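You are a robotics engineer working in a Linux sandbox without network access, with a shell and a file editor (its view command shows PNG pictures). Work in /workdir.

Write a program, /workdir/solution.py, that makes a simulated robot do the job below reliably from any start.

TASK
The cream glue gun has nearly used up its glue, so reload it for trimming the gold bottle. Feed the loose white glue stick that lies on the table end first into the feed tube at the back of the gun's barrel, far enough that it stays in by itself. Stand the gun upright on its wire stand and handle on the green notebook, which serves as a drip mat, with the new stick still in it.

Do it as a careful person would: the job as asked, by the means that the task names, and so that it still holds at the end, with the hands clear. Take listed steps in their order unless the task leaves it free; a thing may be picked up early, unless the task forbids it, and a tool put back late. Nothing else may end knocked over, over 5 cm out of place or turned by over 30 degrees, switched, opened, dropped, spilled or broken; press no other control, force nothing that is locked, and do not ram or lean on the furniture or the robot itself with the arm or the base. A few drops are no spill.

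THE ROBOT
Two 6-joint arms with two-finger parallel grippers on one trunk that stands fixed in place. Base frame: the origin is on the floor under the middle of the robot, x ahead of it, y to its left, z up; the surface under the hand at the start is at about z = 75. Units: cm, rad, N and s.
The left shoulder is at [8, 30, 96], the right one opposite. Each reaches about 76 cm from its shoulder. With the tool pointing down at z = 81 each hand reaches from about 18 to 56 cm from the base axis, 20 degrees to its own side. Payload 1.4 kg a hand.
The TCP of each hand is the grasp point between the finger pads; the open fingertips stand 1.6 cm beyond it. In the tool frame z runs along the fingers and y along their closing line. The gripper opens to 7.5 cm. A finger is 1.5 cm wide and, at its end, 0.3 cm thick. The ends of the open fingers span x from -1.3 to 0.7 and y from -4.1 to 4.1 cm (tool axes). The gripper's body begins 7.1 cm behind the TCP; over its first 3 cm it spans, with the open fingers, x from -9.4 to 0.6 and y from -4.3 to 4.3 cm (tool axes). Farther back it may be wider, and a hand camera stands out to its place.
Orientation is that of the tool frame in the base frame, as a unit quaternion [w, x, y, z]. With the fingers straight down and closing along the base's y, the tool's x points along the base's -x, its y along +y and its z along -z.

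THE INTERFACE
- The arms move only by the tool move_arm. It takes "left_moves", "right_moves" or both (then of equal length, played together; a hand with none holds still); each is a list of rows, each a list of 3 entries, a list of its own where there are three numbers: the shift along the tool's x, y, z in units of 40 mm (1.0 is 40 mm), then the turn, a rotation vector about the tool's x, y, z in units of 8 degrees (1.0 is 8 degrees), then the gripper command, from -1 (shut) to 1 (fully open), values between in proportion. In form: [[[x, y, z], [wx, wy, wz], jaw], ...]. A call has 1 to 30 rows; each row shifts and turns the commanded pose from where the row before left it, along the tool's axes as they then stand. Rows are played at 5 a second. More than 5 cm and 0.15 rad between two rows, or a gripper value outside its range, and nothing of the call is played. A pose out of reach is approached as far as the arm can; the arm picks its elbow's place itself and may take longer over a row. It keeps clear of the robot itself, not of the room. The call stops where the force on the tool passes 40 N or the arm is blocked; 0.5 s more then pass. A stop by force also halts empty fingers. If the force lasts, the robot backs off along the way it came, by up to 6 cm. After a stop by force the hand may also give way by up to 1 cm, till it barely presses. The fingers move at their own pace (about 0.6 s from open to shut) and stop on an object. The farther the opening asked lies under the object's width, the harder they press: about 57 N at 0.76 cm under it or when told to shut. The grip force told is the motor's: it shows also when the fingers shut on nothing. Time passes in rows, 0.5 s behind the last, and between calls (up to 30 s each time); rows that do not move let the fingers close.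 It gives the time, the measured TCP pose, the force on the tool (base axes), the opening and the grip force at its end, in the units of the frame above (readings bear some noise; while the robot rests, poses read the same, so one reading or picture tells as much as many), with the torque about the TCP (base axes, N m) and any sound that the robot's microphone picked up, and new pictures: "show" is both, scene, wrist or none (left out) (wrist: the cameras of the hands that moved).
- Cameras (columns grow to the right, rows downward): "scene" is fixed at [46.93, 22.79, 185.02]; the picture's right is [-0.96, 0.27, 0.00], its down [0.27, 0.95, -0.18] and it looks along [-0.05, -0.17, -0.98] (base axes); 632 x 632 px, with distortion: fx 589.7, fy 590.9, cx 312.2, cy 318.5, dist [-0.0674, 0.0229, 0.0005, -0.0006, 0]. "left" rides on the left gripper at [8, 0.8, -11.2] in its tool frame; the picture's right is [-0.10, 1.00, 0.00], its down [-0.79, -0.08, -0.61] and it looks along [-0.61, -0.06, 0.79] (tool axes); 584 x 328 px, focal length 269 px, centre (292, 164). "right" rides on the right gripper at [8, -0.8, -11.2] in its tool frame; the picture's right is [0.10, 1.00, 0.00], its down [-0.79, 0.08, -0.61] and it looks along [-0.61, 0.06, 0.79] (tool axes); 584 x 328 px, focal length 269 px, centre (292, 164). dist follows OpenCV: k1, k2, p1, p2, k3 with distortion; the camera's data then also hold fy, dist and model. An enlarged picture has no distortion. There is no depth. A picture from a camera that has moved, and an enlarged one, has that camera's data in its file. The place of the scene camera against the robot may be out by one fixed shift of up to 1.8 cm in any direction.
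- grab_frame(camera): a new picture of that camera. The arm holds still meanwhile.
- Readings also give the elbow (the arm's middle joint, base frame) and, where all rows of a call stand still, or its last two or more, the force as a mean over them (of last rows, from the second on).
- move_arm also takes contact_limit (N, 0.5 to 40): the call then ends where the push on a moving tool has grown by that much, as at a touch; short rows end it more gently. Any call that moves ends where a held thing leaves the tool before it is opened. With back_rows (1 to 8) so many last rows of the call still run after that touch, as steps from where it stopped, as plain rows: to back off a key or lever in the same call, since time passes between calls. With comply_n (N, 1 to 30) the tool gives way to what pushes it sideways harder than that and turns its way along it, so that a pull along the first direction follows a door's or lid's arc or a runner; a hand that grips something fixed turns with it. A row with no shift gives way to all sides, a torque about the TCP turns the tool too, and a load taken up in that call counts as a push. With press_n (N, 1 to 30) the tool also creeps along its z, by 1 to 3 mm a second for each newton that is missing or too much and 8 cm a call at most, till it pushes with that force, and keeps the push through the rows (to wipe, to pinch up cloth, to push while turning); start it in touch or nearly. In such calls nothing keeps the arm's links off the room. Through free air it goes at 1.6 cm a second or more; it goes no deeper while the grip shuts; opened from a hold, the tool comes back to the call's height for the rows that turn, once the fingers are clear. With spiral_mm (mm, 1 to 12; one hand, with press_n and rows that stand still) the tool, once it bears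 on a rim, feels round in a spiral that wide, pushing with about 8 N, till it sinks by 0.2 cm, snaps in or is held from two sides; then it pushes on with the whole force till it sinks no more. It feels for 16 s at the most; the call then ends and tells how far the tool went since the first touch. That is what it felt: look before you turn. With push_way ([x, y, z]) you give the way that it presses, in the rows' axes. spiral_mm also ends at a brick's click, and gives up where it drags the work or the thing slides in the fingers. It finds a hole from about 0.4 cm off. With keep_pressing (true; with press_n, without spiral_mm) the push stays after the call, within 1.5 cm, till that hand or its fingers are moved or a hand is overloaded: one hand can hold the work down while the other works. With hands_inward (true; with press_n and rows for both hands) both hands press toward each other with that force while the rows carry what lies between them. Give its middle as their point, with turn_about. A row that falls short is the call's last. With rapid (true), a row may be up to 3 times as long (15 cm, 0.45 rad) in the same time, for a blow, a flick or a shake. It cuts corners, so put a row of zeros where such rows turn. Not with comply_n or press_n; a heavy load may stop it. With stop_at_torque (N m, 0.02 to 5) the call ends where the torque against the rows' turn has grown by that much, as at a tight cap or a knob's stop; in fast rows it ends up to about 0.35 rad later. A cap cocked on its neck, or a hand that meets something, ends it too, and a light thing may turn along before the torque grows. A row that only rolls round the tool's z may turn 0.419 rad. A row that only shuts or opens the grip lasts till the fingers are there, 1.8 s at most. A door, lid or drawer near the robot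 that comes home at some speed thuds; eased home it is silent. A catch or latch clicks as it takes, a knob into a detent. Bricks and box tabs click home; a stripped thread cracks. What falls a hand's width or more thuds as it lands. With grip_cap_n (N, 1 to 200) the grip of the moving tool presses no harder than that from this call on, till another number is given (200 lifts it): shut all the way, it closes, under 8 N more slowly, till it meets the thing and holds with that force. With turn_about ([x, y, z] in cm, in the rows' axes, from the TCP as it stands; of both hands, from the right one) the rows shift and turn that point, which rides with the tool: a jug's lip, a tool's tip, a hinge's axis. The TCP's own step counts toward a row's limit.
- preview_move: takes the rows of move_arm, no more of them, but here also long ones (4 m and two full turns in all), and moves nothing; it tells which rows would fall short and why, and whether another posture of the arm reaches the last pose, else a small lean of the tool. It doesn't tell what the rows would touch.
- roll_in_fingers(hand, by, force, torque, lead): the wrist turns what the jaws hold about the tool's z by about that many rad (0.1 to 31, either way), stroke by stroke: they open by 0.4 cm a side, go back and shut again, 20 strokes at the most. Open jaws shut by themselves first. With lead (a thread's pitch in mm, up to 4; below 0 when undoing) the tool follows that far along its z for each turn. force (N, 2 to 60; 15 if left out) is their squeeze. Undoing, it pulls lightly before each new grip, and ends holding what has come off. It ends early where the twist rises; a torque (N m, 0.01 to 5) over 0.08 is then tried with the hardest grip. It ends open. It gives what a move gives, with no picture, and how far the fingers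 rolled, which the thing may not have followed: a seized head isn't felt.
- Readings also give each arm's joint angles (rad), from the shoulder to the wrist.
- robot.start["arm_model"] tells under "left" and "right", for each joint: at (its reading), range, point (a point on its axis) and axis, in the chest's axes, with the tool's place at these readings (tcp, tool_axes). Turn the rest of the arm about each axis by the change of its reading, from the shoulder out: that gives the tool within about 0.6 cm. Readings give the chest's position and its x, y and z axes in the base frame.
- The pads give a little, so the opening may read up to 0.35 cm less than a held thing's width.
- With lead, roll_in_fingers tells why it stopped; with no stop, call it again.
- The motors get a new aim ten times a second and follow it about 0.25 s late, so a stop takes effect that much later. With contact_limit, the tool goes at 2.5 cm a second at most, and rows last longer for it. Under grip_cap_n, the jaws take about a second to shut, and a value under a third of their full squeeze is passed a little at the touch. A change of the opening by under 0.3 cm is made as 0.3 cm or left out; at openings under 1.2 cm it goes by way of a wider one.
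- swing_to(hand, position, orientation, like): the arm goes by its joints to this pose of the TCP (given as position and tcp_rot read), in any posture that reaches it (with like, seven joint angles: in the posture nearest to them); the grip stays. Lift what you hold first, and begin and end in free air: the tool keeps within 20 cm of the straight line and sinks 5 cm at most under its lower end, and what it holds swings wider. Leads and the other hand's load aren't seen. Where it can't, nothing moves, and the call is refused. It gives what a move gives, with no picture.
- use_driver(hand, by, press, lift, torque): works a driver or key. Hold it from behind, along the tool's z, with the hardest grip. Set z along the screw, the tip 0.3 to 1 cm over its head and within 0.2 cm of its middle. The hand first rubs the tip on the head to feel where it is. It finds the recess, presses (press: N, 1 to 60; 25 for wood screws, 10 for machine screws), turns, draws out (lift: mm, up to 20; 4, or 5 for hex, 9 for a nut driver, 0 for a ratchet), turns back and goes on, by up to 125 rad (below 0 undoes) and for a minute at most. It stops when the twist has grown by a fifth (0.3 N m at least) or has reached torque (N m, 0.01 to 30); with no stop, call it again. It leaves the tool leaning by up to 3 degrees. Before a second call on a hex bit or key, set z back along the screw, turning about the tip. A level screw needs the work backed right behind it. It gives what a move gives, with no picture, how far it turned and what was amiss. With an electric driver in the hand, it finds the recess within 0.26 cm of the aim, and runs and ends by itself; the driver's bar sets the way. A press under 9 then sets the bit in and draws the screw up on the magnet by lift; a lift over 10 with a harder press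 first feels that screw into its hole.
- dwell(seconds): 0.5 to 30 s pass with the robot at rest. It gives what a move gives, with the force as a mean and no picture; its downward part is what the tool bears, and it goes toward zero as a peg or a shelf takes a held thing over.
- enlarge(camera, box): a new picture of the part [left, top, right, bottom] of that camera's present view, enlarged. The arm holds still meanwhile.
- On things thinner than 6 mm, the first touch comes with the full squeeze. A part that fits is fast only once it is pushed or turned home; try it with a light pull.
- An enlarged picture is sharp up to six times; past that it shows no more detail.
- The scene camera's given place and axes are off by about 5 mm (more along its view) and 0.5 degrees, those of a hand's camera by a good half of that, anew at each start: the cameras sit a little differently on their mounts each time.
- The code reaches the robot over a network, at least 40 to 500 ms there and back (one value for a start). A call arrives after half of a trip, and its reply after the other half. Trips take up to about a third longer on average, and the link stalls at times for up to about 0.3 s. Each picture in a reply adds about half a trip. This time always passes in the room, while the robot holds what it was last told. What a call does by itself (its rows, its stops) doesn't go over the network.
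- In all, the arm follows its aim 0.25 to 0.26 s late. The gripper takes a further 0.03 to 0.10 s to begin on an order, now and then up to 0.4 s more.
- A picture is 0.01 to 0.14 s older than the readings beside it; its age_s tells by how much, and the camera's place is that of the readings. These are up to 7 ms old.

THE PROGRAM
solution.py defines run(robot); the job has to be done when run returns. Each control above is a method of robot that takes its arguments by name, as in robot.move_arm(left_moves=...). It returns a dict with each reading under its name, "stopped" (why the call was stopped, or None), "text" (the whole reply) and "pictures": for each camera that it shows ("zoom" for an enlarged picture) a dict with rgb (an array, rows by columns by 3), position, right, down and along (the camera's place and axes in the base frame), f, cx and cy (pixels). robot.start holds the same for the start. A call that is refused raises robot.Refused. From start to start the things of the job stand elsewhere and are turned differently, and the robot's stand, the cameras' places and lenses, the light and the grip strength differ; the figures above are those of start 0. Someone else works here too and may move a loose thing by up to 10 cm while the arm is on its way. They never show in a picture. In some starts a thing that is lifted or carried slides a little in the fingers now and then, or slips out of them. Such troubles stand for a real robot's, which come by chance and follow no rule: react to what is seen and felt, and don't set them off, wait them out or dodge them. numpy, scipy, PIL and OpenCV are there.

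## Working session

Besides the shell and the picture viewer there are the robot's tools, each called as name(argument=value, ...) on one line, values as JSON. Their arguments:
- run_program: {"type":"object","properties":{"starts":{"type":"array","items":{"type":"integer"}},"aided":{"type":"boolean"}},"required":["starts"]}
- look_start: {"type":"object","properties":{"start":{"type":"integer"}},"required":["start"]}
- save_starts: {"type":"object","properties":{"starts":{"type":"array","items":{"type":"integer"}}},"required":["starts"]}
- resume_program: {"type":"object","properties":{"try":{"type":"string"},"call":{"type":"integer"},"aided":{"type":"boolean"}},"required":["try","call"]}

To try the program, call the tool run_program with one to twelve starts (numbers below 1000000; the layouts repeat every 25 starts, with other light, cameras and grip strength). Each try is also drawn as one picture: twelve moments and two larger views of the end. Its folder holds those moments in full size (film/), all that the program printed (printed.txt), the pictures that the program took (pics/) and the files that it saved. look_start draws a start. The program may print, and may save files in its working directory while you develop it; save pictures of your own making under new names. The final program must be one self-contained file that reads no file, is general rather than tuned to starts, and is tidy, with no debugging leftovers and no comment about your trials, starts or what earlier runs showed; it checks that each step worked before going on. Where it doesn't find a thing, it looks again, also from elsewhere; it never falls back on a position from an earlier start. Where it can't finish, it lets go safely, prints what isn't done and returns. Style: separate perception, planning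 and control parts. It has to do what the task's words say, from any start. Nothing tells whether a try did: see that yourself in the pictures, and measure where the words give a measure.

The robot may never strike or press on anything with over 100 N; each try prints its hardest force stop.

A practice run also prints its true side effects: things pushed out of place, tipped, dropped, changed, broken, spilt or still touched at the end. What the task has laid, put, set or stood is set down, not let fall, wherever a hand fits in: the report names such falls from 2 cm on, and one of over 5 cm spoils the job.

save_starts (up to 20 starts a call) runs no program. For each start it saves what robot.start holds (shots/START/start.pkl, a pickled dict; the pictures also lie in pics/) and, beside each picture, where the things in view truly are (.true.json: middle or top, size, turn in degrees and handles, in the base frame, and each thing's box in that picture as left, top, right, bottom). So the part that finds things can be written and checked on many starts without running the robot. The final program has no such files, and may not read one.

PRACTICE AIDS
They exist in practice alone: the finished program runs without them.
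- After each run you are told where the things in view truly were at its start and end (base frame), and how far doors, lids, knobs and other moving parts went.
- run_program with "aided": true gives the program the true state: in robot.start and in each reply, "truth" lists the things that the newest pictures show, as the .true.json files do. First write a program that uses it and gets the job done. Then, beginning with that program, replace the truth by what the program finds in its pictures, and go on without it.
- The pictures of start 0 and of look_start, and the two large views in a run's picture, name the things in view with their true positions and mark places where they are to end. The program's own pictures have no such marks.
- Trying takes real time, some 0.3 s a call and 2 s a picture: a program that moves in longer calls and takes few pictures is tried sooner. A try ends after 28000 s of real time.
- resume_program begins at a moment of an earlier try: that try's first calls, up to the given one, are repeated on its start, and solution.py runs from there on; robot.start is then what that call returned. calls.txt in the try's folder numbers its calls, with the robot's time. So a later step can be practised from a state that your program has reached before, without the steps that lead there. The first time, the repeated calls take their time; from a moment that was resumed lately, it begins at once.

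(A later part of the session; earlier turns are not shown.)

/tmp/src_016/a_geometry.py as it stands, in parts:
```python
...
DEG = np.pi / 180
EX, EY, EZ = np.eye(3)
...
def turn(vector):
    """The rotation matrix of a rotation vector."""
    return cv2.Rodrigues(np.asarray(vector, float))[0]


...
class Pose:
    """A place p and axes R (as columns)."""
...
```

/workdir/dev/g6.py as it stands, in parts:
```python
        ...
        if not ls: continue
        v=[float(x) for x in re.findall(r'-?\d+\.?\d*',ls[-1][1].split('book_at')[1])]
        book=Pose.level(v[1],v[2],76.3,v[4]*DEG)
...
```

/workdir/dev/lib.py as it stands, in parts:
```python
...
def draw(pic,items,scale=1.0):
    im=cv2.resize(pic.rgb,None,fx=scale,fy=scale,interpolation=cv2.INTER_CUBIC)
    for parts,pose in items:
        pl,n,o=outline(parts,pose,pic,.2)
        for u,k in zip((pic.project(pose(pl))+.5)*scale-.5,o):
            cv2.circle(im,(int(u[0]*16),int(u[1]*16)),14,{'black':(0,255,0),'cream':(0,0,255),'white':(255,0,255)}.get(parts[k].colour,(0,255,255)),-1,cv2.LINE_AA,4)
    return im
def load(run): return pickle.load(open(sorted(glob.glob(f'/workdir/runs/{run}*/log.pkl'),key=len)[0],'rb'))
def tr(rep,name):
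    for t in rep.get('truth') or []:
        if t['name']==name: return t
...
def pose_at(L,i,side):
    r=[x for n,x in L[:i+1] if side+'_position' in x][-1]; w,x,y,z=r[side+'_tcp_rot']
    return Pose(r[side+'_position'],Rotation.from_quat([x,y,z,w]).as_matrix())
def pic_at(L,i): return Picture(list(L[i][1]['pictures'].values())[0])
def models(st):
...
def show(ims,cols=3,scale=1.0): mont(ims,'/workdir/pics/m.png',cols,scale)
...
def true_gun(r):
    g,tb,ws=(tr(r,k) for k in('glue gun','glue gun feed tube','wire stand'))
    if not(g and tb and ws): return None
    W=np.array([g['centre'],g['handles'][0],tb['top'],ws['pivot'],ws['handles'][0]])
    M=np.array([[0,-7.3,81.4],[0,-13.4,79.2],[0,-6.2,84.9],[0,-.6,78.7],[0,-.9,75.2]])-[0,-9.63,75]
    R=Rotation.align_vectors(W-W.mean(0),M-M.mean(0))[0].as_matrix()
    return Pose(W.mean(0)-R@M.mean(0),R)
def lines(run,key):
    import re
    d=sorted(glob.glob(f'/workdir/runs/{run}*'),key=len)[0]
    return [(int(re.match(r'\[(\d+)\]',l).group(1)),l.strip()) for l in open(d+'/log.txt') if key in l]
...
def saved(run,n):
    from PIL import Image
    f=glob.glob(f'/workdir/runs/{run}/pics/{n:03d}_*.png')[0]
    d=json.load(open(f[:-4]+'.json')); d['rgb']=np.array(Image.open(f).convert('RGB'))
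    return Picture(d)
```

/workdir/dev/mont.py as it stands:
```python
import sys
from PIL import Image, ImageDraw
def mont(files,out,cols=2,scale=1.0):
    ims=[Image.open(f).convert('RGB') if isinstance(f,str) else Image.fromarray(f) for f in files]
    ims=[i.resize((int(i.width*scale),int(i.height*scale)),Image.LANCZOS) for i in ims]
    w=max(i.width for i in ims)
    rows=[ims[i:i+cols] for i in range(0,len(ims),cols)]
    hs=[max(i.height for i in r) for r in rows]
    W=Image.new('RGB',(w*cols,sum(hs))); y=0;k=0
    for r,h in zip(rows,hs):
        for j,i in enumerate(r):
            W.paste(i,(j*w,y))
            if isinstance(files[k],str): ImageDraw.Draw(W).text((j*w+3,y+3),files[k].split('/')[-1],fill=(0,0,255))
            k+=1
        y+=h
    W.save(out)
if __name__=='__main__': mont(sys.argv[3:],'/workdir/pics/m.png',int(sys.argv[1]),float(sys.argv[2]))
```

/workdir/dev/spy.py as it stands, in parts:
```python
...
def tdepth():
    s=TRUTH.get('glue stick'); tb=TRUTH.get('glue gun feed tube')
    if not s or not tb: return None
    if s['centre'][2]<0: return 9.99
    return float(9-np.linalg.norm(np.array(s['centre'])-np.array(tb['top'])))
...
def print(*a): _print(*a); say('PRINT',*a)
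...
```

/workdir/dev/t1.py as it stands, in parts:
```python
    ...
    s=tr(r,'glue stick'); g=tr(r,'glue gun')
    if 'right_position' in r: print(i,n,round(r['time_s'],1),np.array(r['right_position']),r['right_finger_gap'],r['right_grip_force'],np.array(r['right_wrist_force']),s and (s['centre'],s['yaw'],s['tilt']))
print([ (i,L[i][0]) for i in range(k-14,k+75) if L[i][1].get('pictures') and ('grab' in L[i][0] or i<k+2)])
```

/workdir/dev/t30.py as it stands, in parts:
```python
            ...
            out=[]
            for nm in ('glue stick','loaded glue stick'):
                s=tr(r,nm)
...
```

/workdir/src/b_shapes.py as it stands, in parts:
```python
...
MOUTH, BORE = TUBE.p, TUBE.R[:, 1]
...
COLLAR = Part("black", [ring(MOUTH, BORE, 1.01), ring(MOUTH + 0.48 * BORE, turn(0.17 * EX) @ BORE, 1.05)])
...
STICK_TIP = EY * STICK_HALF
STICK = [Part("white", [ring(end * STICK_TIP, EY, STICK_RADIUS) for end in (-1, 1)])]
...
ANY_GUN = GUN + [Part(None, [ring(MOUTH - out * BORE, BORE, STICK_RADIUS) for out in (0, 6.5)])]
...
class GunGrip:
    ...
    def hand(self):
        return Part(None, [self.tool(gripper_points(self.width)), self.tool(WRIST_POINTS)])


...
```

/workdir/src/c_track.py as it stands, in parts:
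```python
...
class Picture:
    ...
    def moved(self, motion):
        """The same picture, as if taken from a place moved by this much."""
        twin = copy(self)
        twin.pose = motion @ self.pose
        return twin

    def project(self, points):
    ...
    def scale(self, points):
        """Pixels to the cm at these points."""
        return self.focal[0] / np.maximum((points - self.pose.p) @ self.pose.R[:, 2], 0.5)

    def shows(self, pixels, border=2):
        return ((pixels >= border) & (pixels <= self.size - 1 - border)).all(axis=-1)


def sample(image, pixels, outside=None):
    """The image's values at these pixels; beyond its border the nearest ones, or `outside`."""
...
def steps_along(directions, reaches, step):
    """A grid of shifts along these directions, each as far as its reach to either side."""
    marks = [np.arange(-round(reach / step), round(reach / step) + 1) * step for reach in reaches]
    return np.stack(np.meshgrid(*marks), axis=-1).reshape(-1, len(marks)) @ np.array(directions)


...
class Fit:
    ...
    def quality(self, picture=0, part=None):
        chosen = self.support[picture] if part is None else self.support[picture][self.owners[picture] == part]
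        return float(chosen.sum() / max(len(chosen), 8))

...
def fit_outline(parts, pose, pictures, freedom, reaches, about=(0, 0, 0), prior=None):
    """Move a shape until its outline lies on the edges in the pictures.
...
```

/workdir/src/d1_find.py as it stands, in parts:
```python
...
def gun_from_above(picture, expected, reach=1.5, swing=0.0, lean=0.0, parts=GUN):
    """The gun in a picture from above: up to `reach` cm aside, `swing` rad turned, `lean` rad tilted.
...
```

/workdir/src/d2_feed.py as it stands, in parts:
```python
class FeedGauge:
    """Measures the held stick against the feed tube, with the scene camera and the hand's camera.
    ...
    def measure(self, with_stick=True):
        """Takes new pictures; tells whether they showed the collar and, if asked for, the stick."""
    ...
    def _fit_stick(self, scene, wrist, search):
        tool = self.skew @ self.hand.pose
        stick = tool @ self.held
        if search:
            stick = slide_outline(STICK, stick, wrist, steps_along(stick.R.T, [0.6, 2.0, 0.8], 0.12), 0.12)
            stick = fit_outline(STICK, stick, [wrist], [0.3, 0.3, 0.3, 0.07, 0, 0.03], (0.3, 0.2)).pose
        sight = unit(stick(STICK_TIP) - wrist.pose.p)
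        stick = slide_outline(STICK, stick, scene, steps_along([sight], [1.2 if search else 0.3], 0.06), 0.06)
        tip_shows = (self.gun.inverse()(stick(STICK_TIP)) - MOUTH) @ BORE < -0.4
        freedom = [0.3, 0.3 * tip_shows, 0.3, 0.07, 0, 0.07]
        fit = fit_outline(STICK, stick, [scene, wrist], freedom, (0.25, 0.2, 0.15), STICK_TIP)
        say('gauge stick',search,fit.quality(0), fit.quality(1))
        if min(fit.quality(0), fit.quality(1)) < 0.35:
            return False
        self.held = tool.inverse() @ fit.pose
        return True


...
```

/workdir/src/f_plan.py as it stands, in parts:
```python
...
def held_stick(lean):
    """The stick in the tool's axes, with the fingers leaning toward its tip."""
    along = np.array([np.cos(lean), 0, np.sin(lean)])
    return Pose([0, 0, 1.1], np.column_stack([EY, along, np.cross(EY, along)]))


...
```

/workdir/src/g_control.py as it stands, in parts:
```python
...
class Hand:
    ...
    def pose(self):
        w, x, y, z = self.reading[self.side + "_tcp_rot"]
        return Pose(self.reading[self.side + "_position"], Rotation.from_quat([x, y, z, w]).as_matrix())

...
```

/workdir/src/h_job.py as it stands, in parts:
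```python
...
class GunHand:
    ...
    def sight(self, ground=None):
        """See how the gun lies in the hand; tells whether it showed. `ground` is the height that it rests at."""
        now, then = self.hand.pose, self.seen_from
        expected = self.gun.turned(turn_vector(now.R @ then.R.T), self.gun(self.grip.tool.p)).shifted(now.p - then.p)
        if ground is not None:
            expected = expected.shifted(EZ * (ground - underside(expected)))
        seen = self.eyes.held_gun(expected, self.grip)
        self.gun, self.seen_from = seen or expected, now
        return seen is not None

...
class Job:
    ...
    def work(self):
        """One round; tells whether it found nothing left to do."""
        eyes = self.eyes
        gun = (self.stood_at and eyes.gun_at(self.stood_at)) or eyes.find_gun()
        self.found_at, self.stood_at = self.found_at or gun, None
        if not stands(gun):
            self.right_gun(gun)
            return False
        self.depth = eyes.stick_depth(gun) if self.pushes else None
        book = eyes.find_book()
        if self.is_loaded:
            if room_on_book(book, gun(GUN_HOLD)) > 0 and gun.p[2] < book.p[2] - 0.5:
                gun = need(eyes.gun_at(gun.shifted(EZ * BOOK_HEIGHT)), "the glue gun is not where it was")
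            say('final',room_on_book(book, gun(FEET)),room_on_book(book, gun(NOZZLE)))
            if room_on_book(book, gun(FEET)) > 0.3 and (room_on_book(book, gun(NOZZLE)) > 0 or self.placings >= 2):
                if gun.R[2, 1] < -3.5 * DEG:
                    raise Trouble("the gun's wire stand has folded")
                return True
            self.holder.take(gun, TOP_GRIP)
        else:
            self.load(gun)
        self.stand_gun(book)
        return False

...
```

View /workdir/pics/m.png

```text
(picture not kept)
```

```bash
cd /workdir/dev; export OMP_NUM_THREADS=1 OPENBLAS_NUM_THREADS=1
cat spy.py | cut -c1-200; cat > rg.py <<'E'
exec(open('/workdir/dev/lib.py').read()); import re,os
say=lambda *a:None
class H: side='right'
class C:
    def close_up(s,name,*a): return s.s if name=='scene' else s.w
def true_depth(r):
    s,t=tr(r,'glue stick'),tr(r,'glue gun feed tube')
    return 9-np.linalg.norm(np.subtract(s['centre'],t['top'])) if s and t else np.nan
def sessions(run):
    """lists of call indices at which the gauge measured with the stick, one list per attempt, with the gun pose"""
    out=[];gun=None;new=True
    for i,l in lines(run,'] '):
        if 'held_gun' in l:
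            v=[float(x) for x in re.findall(r'-?\d+\.?\d*',l.split('held_gun')[1])]; gun=(i,v); new=True
        if 'gauge stick' in l:
            if new: out.append((gun,[])); new=False
            if i not in out[-1][1]: out[-1][1].append(i)
    return out
def last_pic(L,i):
    while not L[i][1].get('pictures'): i-=1
    return i
def replay(run,L,session,lean=28):
    (gi,v),calls=session
    R=turn(EZ*v[4]*DEG)@turn([v[7]*DEG,-v[6]*DEG,0]); gun=Pose(np.array(v[1:4])-R@[0,2.33,6.4],R)
    h,c=H(),C(); g=FeedGauge(c,h,gun,held_stick(lean*DEG))
    for i in calls:
        k=last_pic(L,i); c.s,c.w=pic_at(L,k-1),pic_at(L,k); h.pose=pose_at(L,k,'right')
        ok=g.measure(); yield i,ok,g,c,true_depth(L[k][1])
def crop(pic,items,at,cm,size=300):
    u=pic.project(at); r=cm*pic.scale(at); k=size/(2*r); q=copy(pic)
    q.rgb=cv2.warpAffine(pic.rgb,np.array([[k,0,-k*(u[0]-r)],[0,k,-k*(u[1]-r)]]),(size,size),flags=cv2.INTER_CUBIC)
    q.focal=pic.focal*k; q.centre=(pic.centre-(u-r))*k; q.size=np.array([size,size]); return draw(q,items)
def views(g,c,cm=3,size=300):
    it=[([COLLAR],g.gun),(STICK,g.skew@g.hand.pose@g.held)]; at=g.gun(MOUTH-1.5*BORE)
    return crop(c.s,it,at,cm,size),crop(c.w.moved(g.skew),it,at,cm,size)
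E
python3 - <<'E'
exec(open('rg.py').read())
r='034_start292'; L=load(r); ims=[]
for n,(i,ok,g,c,td) in zip(range(9),replay(r,L,sessions(r)[0])):
    print(i,ok,g.tip,round(td,2),g.held(STICK_TIP),g.held.R[:,1],L[i-3][1].get('right_finger_gap'))
    if n in(1,2,3,4,5): ims.append(views(g,c))
print(tr(L[i][1],'glue stick'))
show([a for a,b in ims]+[b for a,b in ims],5)
E
```

```text
# ---- development only: log every reply ----
import pickle as _pk, traceback as _tb
np.set_printoptions(precision=2,suppress=True,linewidth=200)
LOG=[]; TAG=['']; TRUTH={}; LINES=[]
def say(*a): LINES.append(f'[{len(LOG)-1}] '+' '.join(str(round(float(x),2)) if isinstance(x,(float,np.floating)) else str(x) for x in a))
class Spy:
    def __init__(s,r):
        s._r=r; s.start=r.start; s.Refused=r.Refused; s._note('start',r.start)
    def _note(s,n,rep):
        LOG.append((TAG[0] or n,rep)); TAG[0]=''
        for t in rep.get('truth') or []: TRUTH[t['name']]=t
        if rep.get('stopped'): say('STOPPED',rep['stopped'])
        for l in rep.get('text','').split('\n'):
            if 'out of reach' in l or 'sound' in l or 'heard' in l: say('TEXT',l)
    def __getattr__(s,n):
        def f(**kw):
            rep=getattr(s._r,n)(**kw); s._note(n+':'+kw.get('camera',''),rep); return rep
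        return f
_note0=Hand.note
def _note(self,reading,aim):
    ok=_note0(self,reading,aim); LOG[-1][1]['_aim_'+self.side]=(self.aim.p,self.aim.R); return ok
Hand.note=_note
def tdepth():
    s=TRUTH.get('glue stick'); tb=TRUTH.get('glue gun feed tube')
    if not s or not tb: return None
    if s['centre'][2]<0: return 9.99
    return float(9-np.linalg.norm(np.array(s['centre'])-np.array(tb['top'])))
_print=print
def print(*a): _print(*a); say('PRINT',*a)
def gt():
    t=TRUTH.get('glue gun'); return t and (t['centre'],t['yaw']+90,t['tilt'])
def tag(t): TAG[0]=t
def _wrap(fn):
    def run(robot):
        try: fn(Spy(robot))
        except Exception: print(_tb.format_exc()[-900:])
        finally:
            _pk.dump(LOG,open('log.pkl','wb')); open('log.txt','w').write('\n'.join(LINES)+'\n')
    return run
47 True [-5.19 -1.44  0.57] -3.05 [ 4.5  -0.38  4.36] [0.87 0.   0.49] 1.0
51 True [-0.33 -1.74 -0.38] -2.24 [ 4.48 -0.37  4.47] [0.87 0.   0.49] 1.0
54 True [ 0.06 -0.8   0.01] -1.19 [ 4.52 -0.39  4.39] [0.87 0.   0.49] None
60 True [-0.08  0.43  0.23] 0.01 [ 4.52 -0.38  4.42] [0.87 0.   0.5 ] 1.0
64 True [-0.05 -0.5   0.08] -1.02 [ 4.65 -0.32  4.41] [0.87 0.   0.49] 1.0
69 True [-0.21  0.55  0.19] 0.01 [ 4.64 -0.36  4.43] [0.87 0.   0.49] 1.0
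73 True [-0.08 -0.53 -0.04] -1.27 [ 4.82 -0.33  4.58] [0.87 0.   0.49] 1.0
78 True [-0.29  0.75  0.26] -0.04 [ 4.83 -0.4   4.53] [0.87 0.   0.5 ] 1.0
82 True [-0.05 -0.52 -0.09] -1.58 [ 5.01 -0.35  4.77] [0.87 0.   0.48] 1.0
{'name': 'glue stick', 'centre': [57.2, -10.3, 90.3], 'size': [1.1, 1.1, 10.0], 'yaw': 79.0, 'tilt': 59, 'foot_top_z': [87.1, 93.4]}
```

View /workdir/pics/m.png

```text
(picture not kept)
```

```bash
cd /workdir/dev; export OMP_NUM_THREADS=1 OPENBLAS_NUM_THREADS=1
cat > mkds.py <<'E'
exec(open('rg.py').read())
G=[];D=[]
pd=lambda L,k:list(L[k][1]['pictures'].values())[0]
for d in sorted(glob.glob('../runs/*/log.txt')):
    r=d.split('/')[2]
    if int(r[:3])<16: continue
    try:
        L=pickle.load(open(d[:-3]+'pkl','rb'))
        for (gi,v),calls in sessions(r)[:(6 if '213' in r else 2)]:
            if len(v)<8: continue
            R=turn(EZ*v[4]*DEG)@turn([v[7]*DEG,-v[6]*DEG,0]); ms=[]
            for i in calls[:6]:
                k=last_pic(L,i); P=pose_at(L,k,'right'); ms.append((i,pd(L,k-1),pd(L,k),P.p,P.R,true_depth(L[k-1][1]) if tr(L[k-1][1],'glue stick') else true_depth(L[k][1])))
            G.append((r,np.array(v[1:4])-R@[0,2.33,6.4],R,ms))
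        ks=[last_pic(L,i) for i,l in lines(r,'stick_depth')[:4]]+[next(k for k in range(len(L)) if L[k][0].startswith('enlarge'))]
        for k in ks:
            p=pic_at(L,k)
            if p.pose.p[2]<150: continue
            j=k
            while not(tr(L[j][1],'glue gun') and tr(L[j][1],'glue gun feed tube')): j-=1
            t=tr(L[j][1],'glue gun')
            if t['tilt']>4: continue
            R=turn(EZ*(t['yaw']+90)*DEG); gun=Pose(np.array(t['centre'])-R@[0,2.33,6.4],R)
            f=gun_from_above(p,gun,3.0,0,0,ANY_GUN); c=fit_outline([COLLAR],f.pose,[p],[.3,.3,0,0,0,0],(.4,.2))
            j=k
            while j>0 and np.isnan(true_depth(L[j][1])): j-=1
            if c.quality()>.5: D.append((r,k,pd(L,k),c.pose.p,c.pose.R,true_depth(L[j][1])))
    except Exception as e: print(r,repr(e))
pickle.dump(G,open('gauge.pkl','wb')); pickle.dump(D,open('depth.pkl','wb')); print(len(G),sum(len(g[3]) for g in G),len(D))
E
time python3 mkds.py; python3 - <<'E'
exec(open('lib.py').read())
r='029_start24'; pts=np.array([68,45,76.3])+steps_along([EX,EY],[1,1],.3)
for n in(151,152,153,155): p=saved(r,n); print(n,p.shows(p.project(pts)).mean(),sample(p.rgb.astype(np.float32),p.project(pts)).mean(0))
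E
```

```text
023_start0 StopIteration()
68 283 181
151 1.0 [170.91 178.98 143.01]
152 1.0 [167.75 176.19 141.47]
153 0.0 [125.79 148.15 117.66]
155 1.0 [167.53 176.11 141.01]
real	0m36.590s
user	0m19.426s
sys	0m4.013s
```

```bash
cd /workdir; ls; ls src dev bak; wc -l src/*.py
```

```text
bak
dev
ds.pkl
ds2.pkl
pics
runs
shots
solution.py
src
start0
bak:
solution_022.py
solution_029.py
src_016
src_018
src_021
src_029
src_034

dev:
base.py
body.py
books.pkl
depth.pkl
ds.py
ds2.py
e1.py
e12.py
e13.py
e2.py
e3.py
e4.py
e5.py
e6.py
e7.py
e8.py
e9.py
ev.py
faults.py
final.py
g1.pkl
g1.py
g2.py
g3.py
g4.py
g5.py
g6.py
g7.py
g8.py
gauge.pkl
kin.py
lib.py
mk.sh
mkds.py
mont.py
none.py
p1.py
p2.py
p3.py
p4.py
p5.py
p6.py
p7.py
p8.py
p9.py
plan1.py
probe.py
r1.py
rg.py
spy.py
sub.py
t1.py
t10.py
t11.py
t12.py
t13.py
t14.py
t15.py
t16.py
t17.py
t18.py
t19.py
t2.py
t20.py
t3.py
t30.py
t31.py
t32.py
t33.py
t34.py
t35.py
t4.py
t40.py
t41.py
t42.py
t43.py
t44.py
t45.py
t46.py
t47.py
t48.py
t49.py
t5.py
t6.py
t7.py
t8.py
t9.py
t_grid.py
t_right.py

src:
a_geometry.py
b_shapes.py
c_track.py
d1_find.py
d2_feed.py
e_arm.py
f_plan.py
g_control.py
h_job.py
  110 src/a_geometry.py
  144 src/b_shapes.py
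  249 src/c_track.py
  187 src/d1_find.py
  148 src/d2_feed.py
   93 src/e_arm.py
  176 src/f_plan.py
  173 src/g_control.py
  532 src/h_job.py
 1812 total
```

```bash
cd /workdir; cat src/a_geometry.py src/b_shapes.py
```

```text
"""Reload the glue gun and stand it on the notebook.

The left hand holds the standing gun, while the right one picks up the loose stick and feeds it
in under the eyes of two cameras. The left hand then lifts the gun and stands it on the notebook.
Units are cm, rad and N. Parts: geometry, shapes, perception, planning, control, the job.
"""
from contextlib import suppress
from copy import copy
from dataclasses import dataclass
from itertools import product

import cv2
import numpy as np
from scipy import ndimage
from scipy.spatial import ConvexHull
from scipy.spatial.transform import Rotation

TABLE_Z = 75.0
DEG = np.pi / 180
EX, EY, EZ = np.eye(3)


class Trouble(Exception):
    """A step of the job did not work."""


# ======================================================================================
# Geometry
# ======================================================================================

def unit(v):
    v = np.asarray(v, float)
    return v / np.linalg.norm(v, axis=-1, keepdims=True)


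def turn(vector):
    """The rotation matrix of a rotation vector."""
    return cv2.Rodrigues(np.asarray(vector, float))[0]


def turn_vector(matrix):
    return Rotation.from_matrix(matrix).as_rotvec()


def turn_between(a, b):
    """The smallest rotation vector that takes direction a to direction b."""
    axis = np.cross(a, b)
    size = np.linalg.norm(axis)
    return axis / size * np.arctan2(size, a @ b) if size > 1e-9 else np.zeros(3)


def axes_from(z, x):
    """Right-handed axes with this z, and with x as near to the given one as can be."""
    z = unit(z)
    x = unit(x - z * (z @ x))
    return np.column_stack([x, np.cross(z, x), z])


def wrapped(angle, period=2 * np.pi):
    return (angle + period / 2) % period - period / 2


class Pose:
    """A place p and axes R (as columns)."""

    def __init__(self, p, R=np.eye(3)):
        self.p = np.array(p, float)
        self.R = np.array(R, float)

    @classmethod
    def level(cls, x, y, z, yaw):
        return cls([x, y, z], turn(EZ * yaw))

    def __call__(self, points):
        return np.asarray(points, float) @ self.R.T + self.p

    def __matmul__(self, other):
        return Pose(self(other.p), self.R @ other.R)

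    def inverse(self):
        return Pose(-self.R.T @ self.p, self.R.T)

    def shifted(self, shift):
        return Pose(self.p + shift, self.R)

    def turned(self, vector, about=None):
        about = self.p if about is None else about
        rotation = turn(vector)
        return Pose(about + rotation @ (self.p - about), rotation @ self.R)

    def toward(self, other, share):
        return Pose(self.p + share * (other.p - self.p),
                    turn(share * turn_vector(other.R @ self.R.T)) @ self.R)

    def distance(self, other):
        return np.linalg.norm(self.p - other.p)

    def angle(self, other):
        return np.linalg.norm(turn_vector(other.R @ self.R.T))

    @property
    def yaw(self):
        """How far the y axis is turned about the vertical."""
        return np.arctan2(-self.R[0, 1], self.R[1, 1])

    @property
    def tilt(self):
        return np.arccos(np.clip(self.R[2, 2], -1, 1))


# ======================================================================================
# Shapes of the things of the job
# ======================================================================================

class Part:
    """A convex piece of a thing, all of one colour. One without a colour only hides others."""

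    def __init__(self, colour, points):
        hull = ConvexHull(np.vstack(points))
        self.colour = colour
        self.points = hull.points[hull.vertices]
        self.faces = np.unique(hull.equations.round(4), axis=0)

    def hides(self, eye, points, grown=0.0):
        """For each point, whether this part lies on the way from the eye to it."""
        normals, offsets = self.faces[:, :3], self.faces[:, 3] - grown
        height = normals @ eye + offsets
        slope = (points - eye) @ normals.T
        crossing = -height / np.where(np.abs(slope) < 1e-9, 1e-9, slope)
        enters = np.where(slope < -1e-9, crossing, 0.0).max(axis=1)
        leaves = np.where(slope >= -1e-9, crossing, 1.0).min(axis=1)
        return enters < np.minimum(leaves, 1.0)

    def clearance(self, points):
        """A lower bound on the distance of the nearest of these points."""
        return (points @ self.faces[:, :3].T + self.faces[:, 3]).max(axis=1).min()


def ring(centre, axis, radius, count=32):
    angles = np.arange(count) * 2 * np.pi / count
    return centre + radius * (np.outer(np.cos(angles), EX)
                              + np.outer(np.sin(angles), np.cross(EX, unit(axis))))


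def rib(top_y, top_z, low_y, low_z, half_width, squareness):
    """A rounded cross-section of the gun's housing between two points of its profile."""
    angles = np.arange(24) * np.pi / 12
    across, up = (np.sign(v) * np.abs(v) ** squareness for v in (np.cos(angles), np.sin(angles)))
    top, low = np.array([0, top_y, top_z]), np.array([0, low_y, low_z])
    return (top + low) / 2 + np.outer(across, EX * half_width) + np.outer(up, (top - low) / 2)


# The gun's own axes, as it stands: y toward the nozzle, z up, the origin under the tube's mouth.
TUBE = Pose([0.0, 0.0, 11.96], turn(-31 * DEG * EX))      # at the mouth, with y down the bore
MOUTH, BORE = TUBE.p, TUBE.R[:, 1]
BORE_DEPTH = 4.0
NOZZLE = MOUTH + 16.6 * BORE
GUN_HOLD = np.array([0.0, 4.6, 9.0])      # on the barrel, clear of trigger, switch and stand
GUN_ENDS = np.array([[0.0, -9.6, 0.8], MOUTH, NOZZLE])
FEET = np.array([[-2.7, 8.75, 0], [2.7, 8.75, 0], [-1.0, -5.6, 0], [1.0, -5.6, 0]])
COLLAR = Part("black", [ring(MOUTH, BORE, 1.01), ring(MOUTH + 0.48 * BORE, turn(0.17 * EX) @ BORE, 1.05)])
BARREL = Part("cream", [rib(*section, 0.51) for section in (
    (0.85, 12.5, 0.05, 10.85, 1.07), (2.05, 13.06, 0.45, 9.65, 1.67), (4.8, 11.25, 2.8, 7.95, 1.8),
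    (8.0, 9.9, 5.7, 6.2, 1.62), (11.25, 7.9, 8.75, 3.95, 1.5), (12.5, 6.2, 10.4, 2.85, 1.42),
    (12.9, 5.35, 11.8, 3.55, 1.08))])
HANDLE = Part("cream", [rib(*section, 0.42) for section in (
    (-7.95, 2.5, -5.65, 0.15, 1.14), (-7.8, 2.97, -5.15, 0.17, 1.48), (-4.27, 6.6, -2.0, 3.3, 1.53),
    (1.35, 10.9, 3.25, 7.8, 1.5))])
NOZZLE_SLEEVE = Part("black", [ring(MOUTH + 14.65 * BORE, BORE, 0.9), ring(MOUTH + 16.1 * BORE, BORE, 0.45)])
CORD_SLEEVE = Part("black", [ring([0, -7.5, 1.15], [0, 1, 0.2], 0.5), ring([0, -9.6, 0.75], [0, 1, 0.2], 0.36)])
TRIGGER = Part("black", [(x, y, z) for x in (-0.6, 0.6)
                         for y, z in ((-1.2, 3.9), (0, 2.8), (1.5, 2.2), (2.7, 2.15), (3.2, 6.6), (1.5, 6.2))])
STAND_BAR = Part("black", [(x, y, z) for x in (-2.5, 2.5) for y in (8.65, 8.85) for z in (0.02, 0.22)])
GUN = [COLLAR, BARREL, HANDLE, NOZZLE_SLEEVE, CORD_SLEEVE, TRIGGER, STAND_BAR]

# How the gun can rest on level ground, with its middle over the origin.
STANDING = Pose([0, -2.4, 0])
FALLEN = [Pose([6 * side, -2.4, 2.2], turn(0.02 * EX) @ turn(-93 * DEG * side * EY)) for side in (1, -1)]


def stands(gun):
    return gun.tilt < 45 * DEG


def underside(gun):
    """The height of the gun's lowest point."""
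    return min(gun(part.points)[:, 2].min() for part in GUN)


def at_rest(gun, ground):
    """The gun as it would settle on ground of this height."""
    posture = max([STANDING, *FALLEN], key=lambda pose: pose.R[2] @ gun.R[2])
    return Pose.level(*(gun @ posture.inverse()).p[:2], ground, gun.yaw) @ posture


# The stick's own axes: y along it, toward the end that goes in first.
STICK_HALF, STICK_RADIUS = 5.0, 0.55
STICK_TIP = EY * STICK_HALF
STICK = [Part("white", [ring(end * STICK_TIP, EY, STICK_RADIUS) for end in (-1, 1)])]

# The gun as it shows whether or not a stick stands out of its tube.
ANY_GUN = GUN + [Part(None, [ring(MOUTH - out * BORE, BORE, STICK_RADIUS) for out in (0, 6.5)])]

# The notebook's own axes: y along it, the origin in the middle of its cover.
BOOK_HALF = np.array([7.3, 10.5])
BOOK_HEIGHT = 1.3
BOOK = [Part("green", np.array(list(product((-1, 1), (-1, 1), (-1, 0)))) * [*BOOK_HALF, BOOK_HEIGHT])]


def gripper_points(opening):
    """Points on the fingers and the body of a gripper, in the tool's axes."""
    half = opening / 2
    edges = [np.linspace([tip, side * (half + 0.4), 1.6], [root, side * (half + 2.2), -7.0], 7)
             for side in (-1, 1) for tip, root in ((0.7, 0.0), (-1.3, -7.5))]
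    body = [(x, y, z) for x in np.linspace(-9.4, 0.6, 6) for y in np.linspace(-4.5, 4.5, 5) for z in (-7.1, -10, -13)]
    return np.vstack([*edges, body])


CAMERA_POINTS = np.array([(x, y, z) for x in (3, 6, 10) for y in (-2.5, 0, 2.5) for z in (-13, -10)])
WRIST_POINTS = np.array([(x, y, -21) for x in (-10, 0) for y in (-3.5, 3.5)])


@dataclass
class GunGrip:
    """A way to hold the gun, in the gun's axes."""

    tool: Pose
    width: float            # of what the fingers shut on
    opening: float          # of the fingers as they come and go
    way_in: np.ndarray      # points to where the hand comes from
    way_out: np.ndarray     # takes the open fingers off the gun
    most_swing: float       # how far askew the hand may come; the gun turns by that as it is gripped

    @property
    def hand(self):
        return Part(None, [self.tool(gripper_points(self.width)), self.tool(WRIST_POINTS)])


# From over the nozzle of the standing gun, with a finger on either side of the barrel.
TOP_GRIP = GunGrip(Pose(GUN_HOLD, axes_from([0, -np.sin(65 * DEG), -np.cos(65 * DEG)], EY)), 3.45, 7.5,
                   np.array([0, 1, 0.25]), np.array([0, 2.7, 9.3]), 30 * DEG)

# The bare stretches of barrel and handle, with y toward their free ends, and how thick they are.
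BARE_BARREL = TUBE @ Pose([0, 9.6, 0.2]), 4.8
BARE_HANDLE = Pose([0, -4.5, 3.5], turn(-135 * DEG * EX)), 3.9


def side_grip(gun, stretch, lean, roll):
    """Across a stretch of the fallen gun from above, leaning toward its free end and rolled round it."""
    (middle, width), side = stretch, np.sign(gun.R[2, 0])
    tool = middle @ Pose(0.6 * side * EX, turn(-side * roll * EY) @ turn(side * lean * EZ) @ axes_from(-side * EX, EY))
    return GunGrip(tool, width, width + 2, -tool.R[:, 2], -7 * tool.R[:, 2], 8 * DEG)
```

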